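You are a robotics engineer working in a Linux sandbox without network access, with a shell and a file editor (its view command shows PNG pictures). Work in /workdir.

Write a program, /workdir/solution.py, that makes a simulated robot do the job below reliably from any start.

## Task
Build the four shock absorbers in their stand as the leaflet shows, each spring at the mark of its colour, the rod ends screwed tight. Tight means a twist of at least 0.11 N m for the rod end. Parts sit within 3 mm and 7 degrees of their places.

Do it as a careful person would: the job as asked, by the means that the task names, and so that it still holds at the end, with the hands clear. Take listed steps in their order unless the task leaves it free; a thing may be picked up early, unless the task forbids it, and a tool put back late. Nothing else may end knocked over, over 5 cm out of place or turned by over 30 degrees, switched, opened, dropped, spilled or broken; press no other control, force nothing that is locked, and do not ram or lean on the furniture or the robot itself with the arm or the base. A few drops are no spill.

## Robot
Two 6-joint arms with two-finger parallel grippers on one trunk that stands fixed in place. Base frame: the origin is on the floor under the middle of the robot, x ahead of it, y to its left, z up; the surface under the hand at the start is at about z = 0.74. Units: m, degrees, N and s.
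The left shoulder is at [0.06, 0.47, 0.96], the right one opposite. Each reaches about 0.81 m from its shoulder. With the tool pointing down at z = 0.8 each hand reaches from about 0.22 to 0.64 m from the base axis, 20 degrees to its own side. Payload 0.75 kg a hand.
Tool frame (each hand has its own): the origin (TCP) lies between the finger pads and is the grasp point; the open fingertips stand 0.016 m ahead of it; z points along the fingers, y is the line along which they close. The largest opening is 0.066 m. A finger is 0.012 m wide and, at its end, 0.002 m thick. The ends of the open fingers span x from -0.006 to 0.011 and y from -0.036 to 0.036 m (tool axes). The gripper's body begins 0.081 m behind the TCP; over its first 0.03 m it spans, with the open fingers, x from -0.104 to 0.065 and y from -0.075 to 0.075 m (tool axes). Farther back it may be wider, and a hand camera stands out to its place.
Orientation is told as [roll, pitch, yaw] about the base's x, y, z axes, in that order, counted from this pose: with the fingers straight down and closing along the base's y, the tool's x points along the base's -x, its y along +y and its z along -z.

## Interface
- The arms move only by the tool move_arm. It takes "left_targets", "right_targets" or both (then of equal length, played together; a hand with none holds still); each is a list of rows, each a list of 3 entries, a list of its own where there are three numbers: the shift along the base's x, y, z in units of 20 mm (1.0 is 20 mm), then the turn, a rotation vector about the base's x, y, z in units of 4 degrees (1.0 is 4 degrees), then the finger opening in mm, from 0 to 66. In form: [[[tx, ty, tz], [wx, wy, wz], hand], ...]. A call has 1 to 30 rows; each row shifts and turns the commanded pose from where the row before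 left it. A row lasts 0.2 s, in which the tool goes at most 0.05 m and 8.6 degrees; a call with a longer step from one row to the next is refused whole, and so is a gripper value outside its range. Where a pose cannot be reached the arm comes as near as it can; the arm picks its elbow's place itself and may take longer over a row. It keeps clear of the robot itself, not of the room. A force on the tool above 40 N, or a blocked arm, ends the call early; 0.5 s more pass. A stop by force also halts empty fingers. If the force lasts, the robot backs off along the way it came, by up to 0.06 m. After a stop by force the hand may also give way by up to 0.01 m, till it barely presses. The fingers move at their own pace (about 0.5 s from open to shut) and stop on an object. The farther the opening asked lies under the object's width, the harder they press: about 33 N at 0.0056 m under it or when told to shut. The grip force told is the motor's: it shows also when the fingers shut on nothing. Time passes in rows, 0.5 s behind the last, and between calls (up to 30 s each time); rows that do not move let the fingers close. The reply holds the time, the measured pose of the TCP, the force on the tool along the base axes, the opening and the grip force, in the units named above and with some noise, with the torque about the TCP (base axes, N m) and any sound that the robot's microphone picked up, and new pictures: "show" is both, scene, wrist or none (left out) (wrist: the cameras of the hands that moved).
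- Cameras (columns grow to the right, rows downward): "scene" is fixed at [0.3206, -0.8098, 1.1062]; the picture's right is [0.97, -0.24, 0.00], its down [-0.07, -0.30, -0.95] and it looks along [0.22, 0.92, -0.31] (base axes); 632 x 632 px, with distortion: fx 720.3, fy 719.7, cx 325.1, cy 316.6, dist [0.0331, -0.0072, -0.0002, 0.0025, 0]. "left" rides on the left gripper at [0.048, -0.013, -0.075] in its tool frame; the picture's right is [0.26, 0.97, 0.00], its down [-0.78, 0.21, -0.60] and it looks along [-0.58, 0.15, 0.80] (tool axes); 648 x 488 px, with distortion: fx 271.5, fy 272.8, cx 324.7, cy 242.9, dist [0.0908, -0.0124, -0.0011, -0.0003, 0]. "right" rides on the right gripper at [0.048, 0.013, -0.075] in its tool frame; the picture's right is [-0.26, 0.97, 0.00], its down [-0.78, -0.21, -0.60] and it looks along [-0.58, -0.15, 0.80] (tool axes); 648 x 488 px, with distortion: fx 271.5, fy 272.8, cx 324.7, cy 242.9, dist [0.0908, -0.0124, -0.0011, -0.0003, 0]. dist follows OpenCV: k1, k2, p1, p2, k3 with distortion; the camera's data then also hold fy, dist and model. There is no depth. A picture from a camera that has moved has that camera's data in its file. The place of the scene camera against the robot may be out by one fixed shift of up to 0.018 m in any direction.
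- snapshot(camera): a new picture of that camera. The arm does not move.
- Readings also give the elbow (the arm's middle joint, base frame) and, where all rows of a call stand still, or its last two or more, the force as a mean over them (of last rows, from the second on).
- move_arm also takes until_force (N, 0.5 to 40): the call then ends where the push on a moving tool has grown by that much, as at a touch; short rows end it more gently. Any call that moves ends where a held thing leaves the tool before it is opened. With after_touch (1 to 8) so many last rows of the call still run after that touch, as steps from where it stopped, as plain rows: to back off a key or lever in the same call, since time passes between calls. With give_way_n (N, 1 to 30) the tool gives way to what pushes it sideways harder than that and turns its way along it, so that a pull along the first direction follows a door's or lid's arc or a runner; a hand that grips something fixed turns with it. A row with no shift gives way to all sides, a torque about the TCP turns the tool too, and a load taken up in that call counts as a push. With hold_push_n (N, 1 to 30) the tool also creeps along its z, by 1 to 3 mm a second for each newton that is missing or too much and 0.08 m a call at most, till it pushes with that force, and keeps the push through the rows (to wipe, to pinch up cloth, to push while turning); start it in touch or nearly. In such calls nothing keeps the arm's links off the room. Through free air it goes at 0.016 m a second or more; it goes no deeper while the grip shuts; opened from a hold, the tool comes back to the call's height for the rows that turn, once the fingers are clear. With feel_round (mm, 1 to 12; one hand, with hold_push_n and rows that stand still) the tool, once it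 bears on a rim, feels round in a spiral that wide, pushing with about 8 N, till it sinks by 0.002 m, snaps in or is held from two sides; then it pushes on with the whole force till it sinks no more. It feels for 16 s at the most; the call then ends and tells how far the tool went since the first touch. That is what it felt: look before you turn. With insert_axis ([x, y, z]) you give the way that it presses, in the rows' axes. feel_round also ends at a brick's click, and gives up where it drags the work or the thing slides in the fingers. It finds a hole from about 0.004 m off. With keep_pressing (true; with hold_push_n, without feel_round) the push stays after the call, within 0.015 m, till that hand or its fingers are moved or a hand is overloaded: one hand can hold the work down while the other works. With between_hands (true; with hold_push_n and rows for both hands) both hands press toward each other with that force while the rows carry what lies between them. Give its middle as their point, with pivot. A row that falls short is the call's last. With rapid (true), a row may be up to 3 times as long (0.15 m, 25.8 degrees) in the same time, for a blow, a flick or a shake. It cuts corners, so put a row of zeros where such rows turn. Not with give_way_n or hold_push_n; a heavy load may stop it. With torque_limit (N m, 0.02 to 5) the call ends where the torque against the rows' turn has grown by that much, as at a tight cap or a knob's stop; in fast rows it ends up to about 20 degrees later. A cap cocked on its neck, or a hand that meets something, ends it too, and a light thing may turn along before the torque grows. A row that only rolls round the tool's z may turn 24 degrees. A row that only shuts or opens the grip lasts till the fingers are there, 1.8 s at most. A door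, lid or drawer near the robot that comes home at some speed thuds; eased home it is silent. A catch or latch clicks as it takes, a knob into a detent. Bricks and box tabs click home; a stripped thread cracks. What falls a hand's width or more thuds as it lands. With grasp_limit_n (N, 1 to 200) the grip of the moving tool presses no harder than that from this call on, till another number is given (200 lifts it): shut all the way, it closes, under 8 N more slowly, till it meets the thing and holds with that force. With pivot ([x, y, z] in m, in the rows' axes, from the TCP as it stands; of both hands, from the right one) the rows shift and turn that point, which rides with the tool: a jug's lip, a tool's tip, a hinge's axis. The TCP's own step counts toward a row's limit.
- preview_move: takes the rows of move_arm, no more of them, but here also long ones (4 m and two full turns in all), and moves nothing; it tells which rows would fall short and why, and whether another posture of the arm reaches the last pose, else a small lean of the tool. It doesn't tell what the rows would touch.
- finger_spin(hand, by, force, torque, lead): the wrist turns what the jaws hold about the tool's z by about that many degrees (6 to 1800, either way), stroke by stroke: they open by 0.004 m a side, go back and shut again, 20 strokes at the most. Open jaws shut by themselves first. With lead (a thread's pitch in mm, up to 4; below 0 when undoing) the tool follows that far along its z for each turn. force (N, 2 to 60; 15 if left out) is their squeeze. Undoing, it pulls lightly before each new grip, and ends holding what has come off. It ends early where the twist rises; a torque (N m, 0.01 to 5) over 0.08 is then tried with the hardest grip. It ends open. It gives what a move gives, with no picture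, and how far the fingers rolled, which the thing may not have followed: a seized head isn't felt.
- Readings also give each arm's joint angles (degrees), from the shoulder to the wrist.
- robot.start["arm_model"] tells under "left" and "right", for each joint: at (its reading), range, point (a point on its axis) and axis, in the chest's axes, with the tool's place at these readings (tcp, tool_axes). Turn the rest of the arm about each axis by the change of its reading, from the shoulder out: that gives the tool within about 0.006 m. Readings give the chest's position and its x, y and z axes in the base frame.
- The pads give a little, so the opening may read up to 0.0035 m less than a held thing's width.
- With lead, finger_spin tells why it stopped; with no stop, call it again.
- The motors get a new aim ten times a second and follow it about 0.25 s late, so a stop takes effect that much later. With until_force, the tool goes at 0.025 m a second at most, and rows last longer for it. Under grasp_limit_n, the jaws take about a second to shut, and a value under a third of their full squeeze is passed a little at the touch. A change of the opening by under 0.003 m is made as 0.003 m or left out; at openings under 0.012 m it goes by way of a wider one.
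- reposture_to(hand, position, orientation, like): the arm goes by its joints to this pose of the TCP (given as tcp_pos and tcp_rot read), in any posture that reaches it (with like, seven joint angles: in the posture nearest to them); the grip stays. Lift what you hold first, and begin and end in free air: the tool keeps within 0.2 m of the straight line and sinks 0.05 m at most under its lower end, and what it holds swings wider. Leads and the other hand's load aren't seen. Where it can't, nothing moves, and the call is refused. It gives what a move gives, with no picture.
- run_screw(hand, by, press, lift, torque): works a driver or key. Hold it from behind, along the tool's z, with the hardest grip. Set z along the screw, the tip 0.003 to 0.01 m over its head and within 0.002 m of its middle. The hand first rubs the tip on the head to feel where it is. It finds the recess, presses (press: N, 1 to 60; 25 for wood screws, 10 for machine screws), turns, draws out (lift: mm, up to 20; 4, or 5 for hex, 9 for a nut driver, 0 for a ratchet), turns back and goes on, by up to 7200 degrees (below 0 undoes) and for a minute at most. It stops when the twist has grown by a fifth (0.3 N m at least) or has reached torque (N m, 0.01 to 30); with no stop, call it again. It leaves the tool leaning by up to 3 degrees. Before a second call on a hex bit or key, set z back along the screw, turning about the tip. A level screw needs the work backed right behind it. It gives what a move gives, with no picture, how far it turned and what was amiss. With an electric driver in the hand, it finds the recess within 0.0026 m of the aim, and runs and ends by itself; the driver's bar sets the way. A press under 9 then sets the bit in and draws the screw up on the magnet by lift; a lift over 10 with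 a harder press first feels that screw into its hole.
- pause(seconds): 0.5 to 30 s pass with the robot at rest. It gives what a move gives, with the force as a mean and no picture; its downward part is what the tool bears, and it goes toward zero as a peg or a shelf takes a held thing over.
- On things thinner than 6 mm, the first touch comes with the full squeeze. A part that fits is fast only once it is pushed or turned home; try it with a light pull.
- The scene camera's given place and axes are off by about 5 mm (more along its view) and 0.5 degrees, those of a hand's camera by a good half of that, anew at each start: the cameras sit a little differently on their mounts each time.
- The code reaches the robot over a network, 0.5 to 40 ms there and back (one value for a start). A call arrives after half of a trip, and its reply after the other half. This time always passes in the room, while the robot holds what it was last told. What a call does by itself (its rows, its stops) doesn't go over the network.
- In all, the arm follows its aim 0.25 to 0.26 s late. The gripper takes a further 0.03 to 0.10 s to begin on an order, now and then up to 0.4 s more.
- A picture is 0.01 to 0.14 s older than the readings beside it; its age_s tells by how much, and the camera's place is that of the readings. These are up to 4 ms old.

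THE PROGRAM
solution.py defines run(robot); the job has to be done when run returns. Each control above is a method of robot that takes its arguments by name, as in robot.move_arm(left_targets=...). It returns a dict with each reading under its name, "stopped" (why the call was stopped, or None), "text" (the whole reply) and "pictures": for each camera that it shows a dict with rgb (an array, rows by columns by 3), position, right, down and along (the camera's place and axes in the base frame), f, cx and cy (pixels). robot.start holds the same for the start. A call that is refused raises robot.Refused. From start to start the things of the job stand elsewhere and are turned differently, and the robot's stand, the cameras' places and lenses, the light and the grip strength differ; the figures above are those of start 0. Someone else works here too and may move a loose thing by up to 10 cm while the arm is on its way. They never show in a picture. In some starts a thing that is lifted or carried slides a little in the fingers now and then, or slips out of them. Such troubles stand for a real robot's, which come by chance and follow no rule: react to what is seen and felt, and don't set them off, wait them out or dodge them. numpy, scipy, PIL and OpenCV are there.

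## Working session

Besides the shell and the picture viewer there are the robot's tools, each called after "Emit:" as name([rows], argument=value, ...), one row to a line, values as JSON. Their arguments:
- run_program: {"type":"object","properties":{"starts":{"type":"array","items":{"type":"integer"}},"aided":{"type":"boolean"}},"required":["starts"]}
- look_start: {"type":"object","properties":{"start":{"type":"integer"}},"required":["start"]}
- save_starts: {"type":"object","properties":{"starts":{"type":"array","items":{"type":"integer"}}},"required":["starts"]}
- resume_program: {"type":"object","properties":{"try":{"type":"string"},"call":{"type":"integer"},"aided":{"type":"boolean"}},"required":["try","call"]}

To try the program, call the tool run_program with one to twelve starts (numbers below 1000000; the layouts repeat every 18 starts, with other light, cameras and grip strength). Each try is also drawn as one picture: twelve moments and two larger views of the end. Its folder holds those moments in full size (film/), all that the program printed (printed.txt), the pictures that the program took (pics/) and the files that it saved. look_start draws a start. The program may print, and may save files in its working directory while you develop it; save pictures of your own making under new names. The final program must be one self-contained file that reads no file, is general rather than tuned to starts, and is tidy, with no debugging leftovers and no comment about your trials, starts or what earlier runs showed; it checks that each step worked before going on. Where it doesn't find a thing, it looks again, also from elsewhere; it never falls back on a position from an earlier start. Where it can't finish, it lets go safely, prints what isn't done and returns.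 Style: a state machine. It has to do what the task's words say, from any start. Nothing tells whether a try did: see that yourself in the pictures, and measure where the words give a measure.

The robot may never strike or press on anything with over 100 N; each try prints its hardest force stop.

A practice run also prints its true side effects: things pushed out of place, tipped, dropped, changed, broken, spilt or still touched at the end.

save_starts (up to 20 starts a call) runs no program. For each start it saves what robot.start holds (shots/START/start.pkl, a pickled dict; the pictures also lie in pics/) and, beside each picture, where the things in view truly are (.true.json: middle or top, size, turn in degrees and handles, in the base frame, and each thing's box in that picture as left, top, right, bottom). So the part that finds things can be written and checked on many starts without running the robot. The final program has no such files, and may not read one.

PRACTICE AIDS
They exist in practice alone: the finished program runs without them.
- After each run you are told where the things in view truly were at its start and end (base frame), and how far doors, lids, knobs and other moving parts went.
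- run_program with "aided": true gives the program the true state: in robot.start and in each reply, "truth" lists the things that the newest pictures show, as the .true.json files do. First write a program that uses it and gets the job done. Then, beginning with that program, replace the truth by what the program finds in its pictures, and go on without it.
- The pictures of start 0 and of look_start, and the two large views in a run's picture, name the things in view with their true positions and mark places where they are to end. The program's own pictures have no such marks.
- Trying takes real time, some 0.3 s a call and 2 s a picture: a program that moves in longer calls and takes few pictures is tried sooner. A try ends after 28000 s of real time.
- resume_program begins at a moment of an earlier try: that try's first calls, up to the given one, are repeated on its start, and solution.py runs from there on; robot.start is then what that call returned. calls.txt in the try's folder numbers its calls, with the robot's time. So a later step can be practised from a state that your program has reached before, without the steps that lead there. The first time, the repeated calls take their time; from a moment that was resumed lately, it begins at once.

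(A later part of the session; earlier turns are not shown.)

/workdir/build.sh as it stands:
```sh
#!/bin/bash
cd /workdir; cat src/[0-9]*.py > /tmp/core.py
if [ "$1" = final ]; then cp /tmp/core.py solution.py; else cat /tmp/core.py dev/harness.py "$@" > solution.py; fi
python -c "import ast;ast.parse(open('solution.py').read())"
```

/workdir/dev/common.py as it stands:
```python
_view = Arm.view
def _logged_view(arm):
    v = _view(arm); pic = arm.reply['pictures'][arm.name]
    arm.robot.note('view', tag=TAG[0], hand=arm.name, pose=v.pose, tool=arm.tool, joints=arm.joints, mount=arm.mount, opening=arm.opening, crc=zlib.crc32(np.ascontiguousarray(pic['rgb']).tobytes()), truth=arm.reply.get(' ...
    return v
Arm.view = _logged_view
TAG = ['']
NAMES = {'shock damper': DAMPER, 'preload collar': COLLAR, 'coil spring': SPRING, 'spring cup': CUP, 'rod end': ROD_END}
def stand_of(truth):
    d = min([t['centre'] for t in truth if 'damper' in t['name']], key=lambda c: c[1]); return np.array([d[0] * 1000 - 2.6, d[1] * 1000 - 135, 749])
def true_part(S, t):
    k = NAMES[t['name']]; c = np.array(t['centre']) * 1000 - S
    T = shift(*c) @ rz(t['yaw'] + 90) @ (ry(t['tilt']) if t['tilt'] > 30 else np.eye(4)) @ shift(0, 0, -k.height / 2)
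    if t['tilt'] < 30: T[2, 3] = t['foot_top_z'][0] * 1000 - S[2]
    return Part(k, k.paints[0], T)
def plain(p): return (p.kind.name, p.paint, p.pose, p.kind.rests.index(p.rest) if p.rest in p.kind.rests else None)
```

```bash
cd /workdir && cat mk.sh && cat dev/main.py && wc -l src/*.py && ls runs | tail -5
```

```text
#!/bin/bash
# mk.sh [resume checkpoint] [stop expression]
cd /workdir; sed "s#^RESUME = ''#RESUME = '$1'#; s#^STOP_AT = None#STOP_AT = \"$2\"#" dev/main.py > /tmp/main.py; ./build.sh dev/common.py /tmp/main.py
RESUME = ''
STOP_AT = None
B_ = [None]; TR = [None]; T0 = [0]
MOST_SETBACKS, MINUTES, ONLY = 12, 95, None
class TimeUp(BaseException): pass
def tr(*a):
    if time.time() - T0[0] > 60 * MINUTES or (B_[0] and B_[0].robot.last['clock'] - T0[1] > 33 * MINUTES): T0[:] = [1e12, 1e12]; raise TimeUp()
    TR[0].write(' '.join(str(x) for x in a) + '\n'); TR[0].flush()
def wrap(owner, name, after):
    get = (lambda: owner[name]) if isinstance(owner, dict) else (lambda: getattr(owner, name)); f = get()
    def g(*a, **k):
        r = f(*a, **k)
        try: after(r, *a, **k)
        except Exception: tr('logerr', traceback.format_exc()[-200:])
        return r
    if isinstance(owner, dict): owner[name] = g
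    else: setattr(owner, name, g)
def tilt_of(T): return angle_between(T[:3, 2], -UP)
def true_near(kind, point):
    spy = B_[0].robot; S = getattr(B_[0], 'S', None)
    if S is None or not spy.truth: return ''
    L = [(np.array(t['centre']) * 1000 - S, t) for t in spy.truth if NAMES.get(t['name']) is kind]
    if not L: return ''
    c, t = min(L, key=lambda a: length(a[0] - point))
    return 'true %s t%s y%s' % ((c - point).round(1), t['tilt'], t['yaw']) if length(c - point) < 25 else ''
def centre(p): return carry(p.pose, (0, 0, p.kind.height / 2))
def _track(r, painting, part):
    B_[0].robot.note('track', part=plain(part), seen=r and plain(r))
    tr('  track', None if r is None else '%s a%.0f rest%d' % ((centre(r) - centre(part)).round(1), angle_between(r.pose[:3, 2], part.pose[:3, 2]), r.kind.rests.index(r.rest)), true_near(part.kind, centre(r or part)))
def _held(r, view, mount, part):
    r, slid = r
    a = B_[0].arm; B_[0].robot.note('held', part=plain(part), fit=r.pose); w = part.at(a.tool @ r.pose); d = centre(part.at(r.pose)) - centre(part)
    tr('  held w%.1f share %.2f/%d d%s pitch %.1f' % (a.opening, r.share, r.sought, d.round(1), gap(part.pose, r.pose)[4] if part.kind is not SPRING else np.degrees(np.cross(part.pose[:3, 2], r.pose[:3, 2])[1])), 'tilt %.1f' % w.tilt, 'SLID' * slid, true_near(part.kind, centre(w)))
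_ss = sight_stand
def sight_stand(arm, view, *a):
    p = view.pose.copy(); T = arm.tool; _ss(arm, view, *a); ok = view.sighted
    if TAG[0] not in ('SURVEY', 'APPROACH', 'PICK'): tr('  sight', ok and (carry(view.pose @ inverse(arm.mount), PAD_POINT) - carry(T, PAD_POINT)).round(1))
    if ok: arm.robot.note('sighted', pose=view.pose, tool=arm.tool)
    return ok
SINKS = []
def _sink(r, arm, depth, *a, **k): SINKS.append('%.1f/%.1f' % (r, depth))
def _press(r, B, level):
    f = carry(B.arm.tool, B.held.pose[:3, 3]); tr('  press', ' '.join(s.split('/')[0] if s.endswith('/5.0') else s.replace('/2.5', "'") for s in SINKS), 'foot', (f - [0, B.slot * (B.move.stop.rest is None), 0]).round(1)); SINKS.clear()
def _land(r, arm, goal, point=(0, 0, 0), *a, **k):
    SINKS.clear(); e = carry(arm.tool, point) - carry(goal, point); calls = arm.robot.n - LAND[0]
    if calls > 4 or length(e) > 1.5: tr('  land', calls, e.round(1), 'trim', abs(arm.trim).max(0).round(1))
LAND = [0]; _ld = Arm.land
def _land0(arm, *a, **k): LAND[0] = arm.robot.n; return _ld(arm, *a, **k)
Arm.land = _land0
def _descend(r, arm, goal, rise, point=PAD_POINT): tr('  descend', ' '.join(SINKS), (carry(arm.tool, point) - carry(goal, point)).round(1)); SINKS.clear()
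def _setback(r, B, reason): tr('  SETBACK', reason); NOTES.append('%s:%s' % (TAG[0], reason[:50]))
LAGS = []
def _turn(r, s, *d):
    a = s.arm; LAGS.append('%.0f' % (100 * a.torque)); end_of(s)
def end_of(s):
    a = s.arm; END[:] = ['w%.1f f%.0f' % (a.opening, a.reply[a.name + '_gripper_force']), (carry(a.tool, EYE_IN_TOOL) - s.eye).round(1), true_near(DAMPER, np.array([0, s.slot, 62]))]
def _roll(r, a, d, rest=0):
    if rest: _turn(r, B_[0].screwings[B_[0].slot])
def _grip(r, a, o, *k):
    if TAG[0] in ('SCREW', 'TIGHTEN') and o < 10: LAGS.append('%s w%.1f:' % ((carry(a.tool, EYE_IN_TOOL) - B_[0].screwings[B_[0].slot].eye).round(1), a.opening))
END = []
def _spin(r, s):
    a = s.arm; s.turned < 181 and tr('  posture', a.name, a.joints.round(), 'tilt', s.spin_tilt, s.wrench_tilt)
    tr('  spin %d' % s.turned, *LAGS, *END); LAGS.clear()
def _wrench(r, s): tr('  wrench %d' % s.turned, *LAGS, *END, 'TIGHT' * int(s.tight)); LAGS.clear()
def _slide(r, *a):
    if r is not None: tr('  STAND SLID', r[:2, 3].round(1), round(yaw_of(r[:3, 0]), 1)); NOTES.append('slid%s' % r[:2, 3].round())
def _shown(r, view, slot):
    if r != len(B_[0].stacks[slot]): tr('  SHOWN', slot, r, len(B_[0].stacks[slot]))
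def _release(r, B, rise):
    if TAG[0] == 'FIT': p = B.stacks[B.slot][-1]; tr('  released', true_near(p.kind, centre(p)))
def _back(r, s, d): abs(d) == 90 and tr('  pinch failed', d)
def _found(r, P, known=()): tr('  found in %d views:' % len(P), ' '.join('%s%s%.2f' % (p.kind.name[:2], p.middle.round().astype(int)[:2], p.sureness) for p in r))
NOTES = []
def run(robot):
    _register(); T0[:] = [time.time(), robot.start['clock']]; spy = Spy(robot); TR[0] = open('trace.txt', 'w'); G = globals()
    wrap(G, 'track', _track); wrap(G, 'fit_held', _held); wrap(G, 'find_parts', _found); wrap(Arm, 'sink', _sink); wrap(Arm, 'land', _land); wrap(Arm, 'descend', _descend)
    wrap(Builder, 'press_down', _press); wrap(Builder, 'setback', _setback); wrap(Screwing, 'turn', _turn); wrap(Screwing, 'spin', _spin); wrap(Screwing, 'wrench', _wrench); wrap(Arm, 'roll', _roll); wrap(Arm, 'grip', _grip); wrap(G, 'stand_slide', _slide); wrap(G, 'parts_shown', _shown); wrap(Builder, 'release', _release); wrap(Screwing, 'go_back', _back)
    if RESUME: B, state = restore(spy, RESUME)
    else:
        B, state = Builder(spy), State.CALIBRATE
        B.S = stand_of(spy.start['truth']) if spy.start.get('truth') else None
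    B_[0] = B; spy.note('stand', S=B.S); cpu = time.process_time()
    try:
        while state is not State.DONE:
            TAG[0] = state.name; checkpoint(spy, (B, state)); line = '%s n%d t%.0f' % (state.name, spy.n, spy.last['clock'])
            if state is State.APPROACH:
                m = B.move; T = m.goal @ m.hold
                line = '\n' + line + ' %s %s slot %d cost %.1f at %s t%.0f pick %.0f%s put %.0f%s%s' % (m.arm.name, m.part.kind.name, B.slot, m.cost, m.part.middle.round(), m.part.tilt, tilt_of(m.grasp), 'ua'[int(m.grasp[2, 0] > 0)], tilt_of(T), 'ua'[int(T[2, 0] > 0)], ' -> %s' % m.goal[:3, 3].round() if m.stop.rest else '')
            if state is State.INSPECT: spy.note('inspect', counts=[len(s) for s in B.stacks.values()])
            tr(line)
            if STOP_AT and eval(STOP_AT): break
            if sum(B.setbacks.values()) >= MOST_SETBACKS: break
            if ONLY and state is State.CHOOSE and not B.abandoned:
                pick = ONLY[int(os.getcwd().split('start')[-1]) % len(ONLY)] if 'start' in os.getcwd() else ONLY[int(spy.start['left_tcp_pos'][0] * 1e4) % len(ONLY)]
                B.abandoned = {s: 'dev' for i, s in enumerate(SLOTS) if i not in pick}; B.tidied = [p.middle for p in B.loose]; tr(os.getcwd())
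            state = B.step(state)
    except TimeUp: print('time up')
    except Exception: print(traceback.format_exc()[-450:]); tr(traceback.format_exc())
    print('t%.0f cpu%.0f' % (spy.last['clock'], time.process_time() - cpu), [len(s) for s in B.stacks.values()], 'tight', len(B.tight), '; '.join(NOTES)[:400])
   148 src/10_geometry.py
   191 src/20_vision.py
   362 src/30_arm.py
    78 src/40_stand.py
   126 src/45_shapes.py
   174 src/50_parts.py
   150 src/60_plan.py
   146 src/65_moves.py
   307 src/70_sight.py
   138 src/75_screw.py
   491 src/80_job.py
  2311 total
037_start2
037_start3
037_start4
037_start5
037_start7
```

```bash
cd /workdir && cat src/80_job.py
```

```text
# ---------------------------------------------------------------- the job

STAND_GUESS = (465.0, 35.0, BOARD_HEIGHT)
CALIBRATION_VIEWS = ((30, 10, 0, 270), (65, 35, -30, 230), (10, 40, 30, 200), (40, 25, 60, 220), (45, 20, -70, 200))
STACK_TOPS = (0, 68, 68, 100, 107, 133)
FIT_OFFSETS = np.vstack([np.zeros(3), carry(rz(90), ring_points(1, 0, 6))[[0, 3, 1, 4, 2, 5]], ring_points(1.75, 0, 6)])
NEARBY = 150.0
PATIENCE = 8


class State(enum.Enum):
    CALIBRATE = enum.auto()
    SURVEY = enum.auto()
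    CHOOSE = enum.auto()
    APPROACH = enum.auto()
    PICK = enum.auto()
    CARRY = enum.auto()
    SET_DOWN = enum.auto()
    PUT_BACK = enum.auto()
    FIT = enum.auto()
    INSPECT = enum.auto()
    SCREW = enum.auto()
    TIGHTEN = enum.auto()
    RECOVER = enum.auto()
    FINISH = enum.auto()
    DONE = enum.auto()


class Builder:
    """The state machine. Each state is the method of its name, and returns the next state."""

    def __init__(self, robot):
        self.robot = robot
        self.arms = [Arm(robot, name, shift(*-np.array(STAND_GUESS))) for name in ("left", "right")]
        self.loose = []
        self.stacks = {slot: [] for slot in SLOTS}
        self.screwings = {}
        self.abandoned = {}
        self.setbacks = collections.Counter()
        self.regrasps = collections.Counter()
        self.slot = SLOTS[0]
        self.move = self.held = self.anchor = self.focus = None
        self.tidied, self.missed = [], []

    # ------------------------------------------------------------ what is known

    @property
    def built(self):
        return [part for stack in self.stacks.values() for part in stack]

    @property
    def tight(self):
        return [slot for slot, work in self.screwings.items() if work.tight]

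    @property
    def open_slots(self):
        return [slot for slot in SLOTS if slot not in self.tight and slot not in self.abandoned]

    @property
    def task(self):
        return self.slot, len(self.stacks[self.slot])

    @property
    def empty_handed(self):
        return self.arm.opening < max(self.held.kind.width - 8, 3)

    @property
    def stack_solids(self):
        return [drum(13, 0, STACK_TOPS[len(stack)]).at(shift(0, slot, 0)) for slot, stack in self.stacks.items() if stack]

    def obstacles(self, but=None):
        return np.vstack([FIXED_BALLS] + [part.balls for part in self.loose + self.built if part is not but])

    def lacking(self, parts):
        """How many parts of each kind and paint the job still needs beyond these."""
        needed = [(kind, paint_for(kind, slot)) for slot in self.open_slots for kind in KINDS[len(self.stacks[slot]):]]
        return collections.Counter(needed) - collections.Counter((part.kind, part.paint) for part in parts)

    def setback(self, reason):
        """Count a failed step; a shock absorber that fails too often at one step is left as it is."""
        self.setbacks[self.task] += 1
        if self.setbacks[self.task] > PATIENCE:
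            self.abandoned.setdefault(self.slot, reason)

    # ------------------------------------------------------------ moving and looking

    def travel(self, arm, goal, **options):
        """Take an arm to a posture, with the other one parked out of its way."""
        for other in self.arms:
            if other is not arm and goal is not PARKED and abs(other.joints - PARKED).max() > 5:
                self.travel(other, PARKED)
        self.arm = arm
        balls, load = self.obstacles(), self.held.balls if self.held else NO_BALLS
        up, down = climb(arm, arm.joints, balls, load), climb(arm, goal, balls, load)[::-1]
        if length(gap(arm.tool, arm.model.tool(goal))) < 25:
            up, down = up[:1], down[-1:]
        over = route(arm, up[-1], down[0], balls, load)
        if over is None:
            raise Blocked("no clear way")
        legs = [arm.paced(path, pace) for path, pace in ((up, 0.6), (over, 1), (down, 0.6)) if len(path) > 1]
        arm.follow(np.vstack(legs), **options)

    def screens(self, arm):
        return self.stack_solids + ([self.held.solid.at(arm.tool)] if self.held else [])

    def look(self, arm):
        """The hand camera's view, with the camera's pose taken from the stand where that shows."""
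        view = arm.view()
        least = 30 if STAND_PLATE.distance(arm.tool[:3, 3] * [1, 1, 0]) < 5 else 160
        sight_stand(arm, view, Fit(np.eye(4), [2, 2, 1.5, 0.6, 0.6, 0.6]), (6, 4, 2.5, 2), least, self.screens(arm))
        return view

    def look_from(self, arm, posture):
        self.travel(arm, posture, rest=2, picture=True)
        return self.look(arm)

    def look_at_row(self, arm):
        """View the whole stand from the side. Where it has slid, the world frame goes with it."""
        self.travel(arm, row_view(arm), rest=2, picture=True)
        slide = stand_slide(arm.view(), self.screens(arm))
        if slide is not None:
            for each in self.arms:
                each.model.reframe(inverse(slide))
            self.loose = [part.at(inverse(slide) @ part.pose) for part in self.loose]
        return self.look(arm)

    def paint(self, arm, view):
        return Painting(view, arm.wood, SCENERY + self.stack_solids)

    def measure_held(self, view):
        """Bring the held part's pose in the hand up to date; says whether it is still there."""
        if self.empty_handed:
            return False
        fit, slid = fit_held(view, self.arm.mount, self.held.at(self.anchor))
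        if slid:
            self.anchor = fit.pose
        if fit.share > 0.35:
            self.held = self.held.at(fit.pose)
        return True

    def release(self, rise):
        """Open the fingers and rise clear of the part."""
        arm, width = self.arm, self.held.kind.width
        self.held = None
        arm.relax()
        roomy = clearance(arm.tool, width + 16, self.obstacles(), tip_allowance=AMPLE) > 2
        arm.grip(width + (16 if roomy else RELEASE_GAP))
        arm.slide(raised(arm.tool, rise + 8), 8, rest=1)

    def press_down(self, level):
        """Lower the held part in small steps till it bears or its foot is under the level; gives the foot's height."""
        arm, behind = self.arm, 0.0
        while True:
            height = carry(arm.tool, self.held.pose[:3, 3])[2]
            if behind > 4 or height < level:
                return height
            step = 5.0 if height - level > 12 and behind < 2 else 2.5
            behind = 0.9 * behind + step - arm.sink(step)

    def lose_part(self, place):
        self.held, self.focus = None, place
        self.setback("the part was lost")
        return State.INSPECT

    def spare_stops(self):
        return bench_stops(self.held.kind.rests, free_spots(self.obstacles(), BETWEEN_ARMS, 6), 0.0)

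    def straddle(self, arm, tool):
        """Bring the open fork down round a rod end's eye."""
        arm.asked = FORK
        self.look_from(arm, arm.model.joints(raised(tool, 25)))
        arm.descend(tool, 12, EYE_IN_TOOL)

    # ------------------------------------------------------------ states

    def calibrate(self):
        """Find the stand, and view it from several sides to learn each arm's errors."""
        for arm in self.arms:
            self.arm = arm
            arm.find_mount()
            arm.reposture(PARKED)
        for arm in self.arms:
            colours = []
            for heading, tilt, roll, distance in CALIBRATION_VIEWS * 2:
                tool = hanging(arm.sign * heading, tilt, arm.sign * roll)
                tool[:3, 3] = -tool[:3, :3] @ (arm.mount[:3, 3] + distance * unit(np.array([-0.25, -0.1 * arm.sign, 1])))
                self.travel(arm, arm.model.joints(tool), rest=2, picture=True)
                arm.find_mount()
                view = arm.view()
                guess = Fit(np.eye(4), [8, 8, 8, 3, 3, 3]) if colours else Fit(
                    search_labels(view, 110, np.arange(-9, 10, 3), (0.88, 1.0, 1.13)), [8, 8, 20, 6, 6, 3])
                sight_stand(arm, view, guess, (10, 8, 6, 4, 2.5, 2), 100)
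                if view.sighted:
                    colours.append(board_colours(view))
                if len(colours) == len(CALIBRATION_VIEWS):
                    break
            if len(colours) < 3:
                self.abandoned = dict.fromkeys(SLOTS, "the stand was not found")
                return State.FINISH
            arm.wood = np.median(np.vstack(colours), 0)
        return State.SURVEY

    def survey(self):
        """Look over the bench, first round the focus and then ever wider, till no part is lacking."""
        if self.focus is None:
            first = (CELLS[:, 1] > -440) & (CELLS[:, 1] < 340)
            self.loose = []
        else:
            first = length((CELLS - self.focus)[:, :2]) < NEARBY
            self.loose = [part for part in self.loose if length((part.middle - self.focus)[:2]) > NEARBY - 50]
        paintings, found, used, seen = [], [], set(), np.zeros(len(CELLS))
        for wanted, least in ((2 * first, 10), (1.5 + 1.5 * first, 8), (3.0 + first, 4)):
            for arm in self.arms:
                arm.asked = WIDEST
            views, more = plan_views(self.arms, wanted - seen, least, self.obstacles(), SCENERY + self.stack_solids, used)
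            seen += more
            paintings += [self.paint(arm, self.look_from(arm, posture)) for arm, posture in views]
            found = find_parts(paintings, self.loose + self.built)
            if not self.lacking(self.loose + [part for part in found if part.sureness > SURE - 0.04]):
                break
        for part in found:
            if self.lacking(self.loose)[part.kind, part.paint] or part.sureness > SURE + 0.05:
                self.loose.append(part)
        self.focus = None
        return State.CHOOSE

    def choose(self):
        """Take the leaflet's next step: each kind of part goes on all four before the next kind."""
        if not self.open_slots:
            return State.FINISH
        self.slot = min(self.open_slots, key=lambda slot: len(self.stacks[slot]))
        if len(self.stacks[self.slot]) == len(KINDS):
            return State.SCREW
        kind = KINDS[len(self.stacks[self.slot])]
        parts = [part for part in self.loose if part.kind is kind and part.paint == paint_for(kind, self.slot)]
        if not parts:
            self.setbacks[self.task] += PATIENCE // 2
            self.setback(f"no {kind.name} was found")
            return State.INSPECT
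        self.move = self.rescue() or next_move(self.arms, parts, self.slot, self.obstacles,
                                               REGRASP * (1 + self.regrasps[self.task]))
        if np.isfinite(self.move.cost):
            return State.APPROACH
        self.move = self.unblock(parts)
        if self.move:
            return State.APPROACH
        self.focus = parts[0].middle
        self.setbacks[self.task] += 2
        self.setback(f"the {kind.name} could not be reached")
        return State.SURVEY

    def rescue(self):
        """A move for a part that the growing stacks would put out of reach, if there is one."""
        for part in self.loose:
            if any(length(part.middle - place) < 10 for place in self.tidied):
                continue
            self.tidied.append(part.middle)
            stage = KINDS.index(part.kind)
            later = np.vstack([FIXED_BALLS] + [other.balls for other in self.loose if KINDS.index(other.kind) > stage]
                              + [balls_at(shift(0, slot, kind.seat), kind.balls) for kind in KINDS[:stage + 1] for slot in SLOTS])
            ease = ease_of_taking(self.arms, part, later)
            if ease > 6 and ease > ease_of_taking(self.arms, part, self.obstacles(part)) + 4:
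                move = move_aside(self.arms, part, self.obstacles)
                if np.isfinite(move.cost):
                    return move
        return None

    def unblock(self, parts):
        """A move that takes away a loose part which keeps the hand from one of these parts."""
        for part in parts:
            for other in sorted(self.loose, key=lambda other: length(other.middle - part.middle))[1:6]:
                rest = np.vstack([FIXED_BALLS] + [one.balls for one in self.loose + self.built if one not in (part, other)])
                if ease_of_taking(self.arms, part, rest) < ease_of_taking(self.arms, part, self.obstacles(part)) - 1:
                    move = move_aside(self.arms, other, self.obstacles, np.r_[part.middle, 70])
                    if np.isfinite(move.cost):
                        self.setback("parts were in the way")
                        return move
        return None

    def approach(self):
        """Hover over the part, and aim the grasp by where the hand's camera sees it now.

        A part that can't be made out from there, but that a new survey has shown in the same place, is taken as shown.
        """
        for _ in range(3):
            move = self.move
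            arm, part = move.arm, move.part
            arm.asked = move.opening
            view = self.look_from(arm, arm.model.joints(raised(move.grasp, HOVER)))
            seen = track(self.paint(arm, view), part)
            if seen is None and any(length(part.middle - place) < 6 for place in self.missed):
                seen = part
            if seen is None:
                self.focus = part.middle
                self.missed.append(part.middle)
                self.setback(f"the {part.kind.name} was not where it had been seen")
                return State.SURVEY
            self.loose[self.loose.index(part)] = seen
            self.move = best_move([arm], seen, move.stops, self.obstacles(seen), keep=move.grasp)
            if not np.isfinite(self.move.cost):
                self.setback(f"the {part.kind.name} could not be reached")
                return State.CHOOSE
            change = gap(move.grasp, self.move.grasp)
            if length(change[:3]) < 15 and length(change[3:]) < 17:
                return State.PICK
        self.setback(f"the {part.kind.name} could not be reached")
        return State.CHOOSE

    def pick(self):
        move, arm = self.move, self.arm
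        part = move.part
        arm.asked = move.opening
        top = (part.balls @ [0, 0, 1, 1]).max()
        arm.descend(move.grasp, np.clip(top + 3 - carry(move.grasp, PAD)[:, 2].min(), 10, HOVER - 5))
        arm.grip(0, part.kind.squeeze)
        self.loose.remove(part)
        pose = inverse(arm.tool) @ move.grasp @ inverse(move.hold)
        self.anchor = clamped(pose, part.rest.contact)
        self.held = Part(part.kind, part.paint, self.anchor)
        arm.slide(raised(arm.tool, HOVER), 8, rest=1, picture=True)
        return State.CARRY if self.measure_held(self.look(arm)) else self.lose_part(part.middle)

    def carry(self):
        """Take the held part above its stop, which is chosen anew by how the part lies in the hand."""
        arm, move, stand_found = self.arm, self.move, False
        for _ in range(4):
            hold = inverse(self.held.pose)
            costs, choices = best_stops(arm, self.held.kind, hold[None], move.stops, self.obstacles(), move.goal @ move.hold)
            if not np.isfinite(costs[0]):
                move.stops = self.spare_stops()
                continue
            move.hold, (move.stop, move.goal) = hold, choices[0]
            start = arm.tool[:3, 3]
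            view = self.look_from(arm, arm.model.joints(raised(move.goal @ hold, move.stop.rises[-1])))
            if not self.measure_held(view):
                return self.lose_part((start + arm.tool[:3, 3]) / 2)
            change = gap(inverse(hold), self.held.pose)
            if not (move.stop.rest or view.sighted or stand_found):
                stand_found = self.look_at_row(arm).sighted
            elif length(change[:3]) < 5 and angle_between(hold[2, :3], self.held.pose[:3, 2]) < 6:
                return State.SET_DOWN if move.stop.rest else State.FIT
        raise Blocked("the held part can't be brought to its place")

    def aim(self):
        """The tool's pose that puts the held part at the goal, as near as can be to the pose planned."""
        move = self.move
        tools = move.goal @ rz(np.arange(-180, 180) if self.held.kind is not DAMPER else [0]) @ inverse(self.held.pose)
        return tools[np.argmin(length(gap(move.goal @ move.hold, tools)[:, 3:]))]

    def set_down(self):
        arm, move, held = self.arm, self.move, self.held
        tool = self.aim()
        arm.slide(raised(tool, 10), 12)
        arm.land(raised(tool, 8), held.pose[:3, 3], 1.0)
        self.press_down(move.goal[2, 3] - 1.5)
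        place = (arm.tool @ held.pose)[:3, 3]
        pose = tool @ held.pose
        self.loose.append(Part(held.kind, held.paint, shift(*(place - pose[:3, 3])[:2], 0) @ pose, move.stop.rest))
        self.regrasps[self.task] += 1
        if self.regrasps[self.task] > PATIENCE:
            self.setback(f"no grasp brings the {held.kind.name} to its place")
        self.release(HOVER)
        return State.CHOOSE

    def put_back(self):
        """Leave the held part where it was taken, to be looked at and grasped anew."""
        arm, move = self.arm, self.move
        then, now = ((balls @ [0, 0, 1, -1]).min() for balls in (move.part.balls, balls_at(move.grasp, self.held.balls)))
        tool = raised(move.grasp, max(then - now, 0) + 1)
        self.travel(arm, arm.model.joints(raised(tool, HOVER)))
        arm.slide(tool, 4, rest=1)
        self.focus = move.part.middle
        self.release(HOVER)
        return State.SURVEY

    def fit(self):
        """Lower the held part onto its damper or into its slot; where it bears too early, lift it and try beside."""
        arm, kind = self.arm, self.held.kind
        for offset in FIT_OFFSETS * (1.3 if kind is DAMPER else 2.0):
            tool = shift(*offset) @ self.aim()
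            above = raised(tool, kind.entry + 4 - kind.seat)
            arm.slide(raised(above, 2), 8)
            arm.land(above, self.held.pose[:3, 3])
            height = self.press_down(kind.seat - (2 if kind is ROD_END else 0))
            if height < kind.seat + min((kind.entry - kind.seat) / 2, 3):
                part = self.held.at(self.aim() @ self.held.pose)
                self.stacks[self.slot].append(part)
                self.release(self.move.stop.rises[-1])
                step_done = len({len(self.stacks[slot]) for slot in self.open_slots}) == 1
                return State.INSPECT if step_done else State.CHOOSE
            arm.slide(raised(arm.tool, kind.entry + 6 - height), 4, rest=1, picture=True)
            if not self.measure_held(self.look(arm)):
                return self.lose_part(arm.tool[:3, 3])
        raise Blocked(f"the {kind.name} would not go on")

    def inspect(self):
        """Count from the side what each stack holds. A count that surprises needs the other camera's word too."""
        counts = {slot: [] for slot in SLOTS}
        for arm in sorted(self.arms, key=lambda arm: arm is not self.arm):
            arm.asked = WIDEST
            view = self.look_at_row(arm)
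            for slot in SLOTS if view.sighted else ():
                counts[slot] += {parts_shown(view, slot)} - {None}
            if all(len(stack) in counts[slot] for slot, stack in self.stacks.items()):
                break
        for slot, stack in self.stacks.items():
            count = min(counts[slot], key=lambda count: abs(count - len(stack)), default=len(stack))
            if count < len(stack):
                del stack[count:]
                self.screwings.pop(slot, None)
                self.slot, self.focus = slot, np.array([0, slot, 0])
                self.setback(f"the {KINDS[count].name} does not stay in its seat")
            stack += [Part(kind, paint_for(kind, slot), shift(0, slot, kind.seat)) for kind in KINDS[len(stack):count]]
        return State.SURVEY if self.lacking(self.loose) else State.CHOOSE

    def screw(self):
        """Spin the rod end down its thread, almost to its seat."""
        if self.slot not in self.screwings:
            self.screwings[self.slot] = Screwing(self.arms, self.slot, yaw_of(self.stacks[self.slot][-1].pose[:3, 0]))
        work = self.screwings[self.slot]
        if work.free:
            self.straddle(work.arm, work.spin_start)
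            while work.free:
                work.spin()
            work.arm.slide(raised(work.arm.tool, 20), 5)
        return State.TIGHTEN

    def tighten(self):
        work = self.screwings[self.slot]
        self.straddle(work.arm, work.wrench_start)
        while not work.tight and work.turned < MOST_ANGLE:
            work.wrench()
        if not work.tight:
            self.abandoned[self.slot] = "the rod end does not come tight"
        work.arm.slide(raised(work.arm.tool, 20), 5)
        return State.INSPECT

    def recover(self):
        """After a move was cut short: rise, and have the robot take a posture that is known exactly."""
        arm = self.arm
        arm.trim[:] = 0
        arm.resync(arm.resting_command(arm.joints))
        if self.held:
            foot = carry(arm.tool, self.held.pose[:3, 3])
            on_thread = self.held.kind is ROD_END and length(foot - (0, self.slot, ROD_END.seat - 2)) < 4.5
            if self.empty_handed or on_thread:
                self.held, self.focus = None, foot
        if not self.held:
            arm.grip(max(arm.opening + 6, FORK))
        up = arm.straight(raised(arm.tool, max(150 - arm.tool[2, 3], 10)))
        up = up[np.logical_and.accumulate(np.isfinite(up).all(1))]
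        if len(up) > 1:
            arm.follow(arm.paced(up, 0.3), gain=0)
        self.travel(arm, PARKED, gain=0)
        arm.reposture(PARKED)
        if any(each.wood is None for each in self.arms):
            return State.CALIBRATE
        if not self.held:
            return State.INSPECT
        self.move.mishaps += 1
        if self.move.mishaps > 1 or self.slot in self.abandoned:
            self.move.stops = self.spare_stops()
        return State.CARRY if self.move.mishaps < 4 else State.PUT_BACK

    def finish(self):
        for arm in self.arms:
            self.travel(arm, PARKED)
        return State.DONE

    def step(self, state):
        try:
            return getattr(self, state.name.lower())()
        except (Blocked, self.robot.Refused) as trouble:
            self.setback(str(trouble))
            return State.RECOVER if self.setbacks[self.task] < 2 * PATIENCE else State.DONE

    def report(self):
        for number, slot in enumerate(SLOTS, 1):
            if slot not in self.tight:
                missing = [kind.name for kind in KINDS[len(self.stacks[slot]):]]
                print(f"Shock absorber {number} is not finished: {self.abandoned.get(slot, 'the arm could not go on')}.",
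                      f"It lacks: {', '.join(missing)}." if missing else "Its rod end is not tight.")


def run(robot):
    builder, state = Builder(robot), State.CALIBRATE
    while state is not State.DONE:
        state = builder.step(state)
    builder.report()
```

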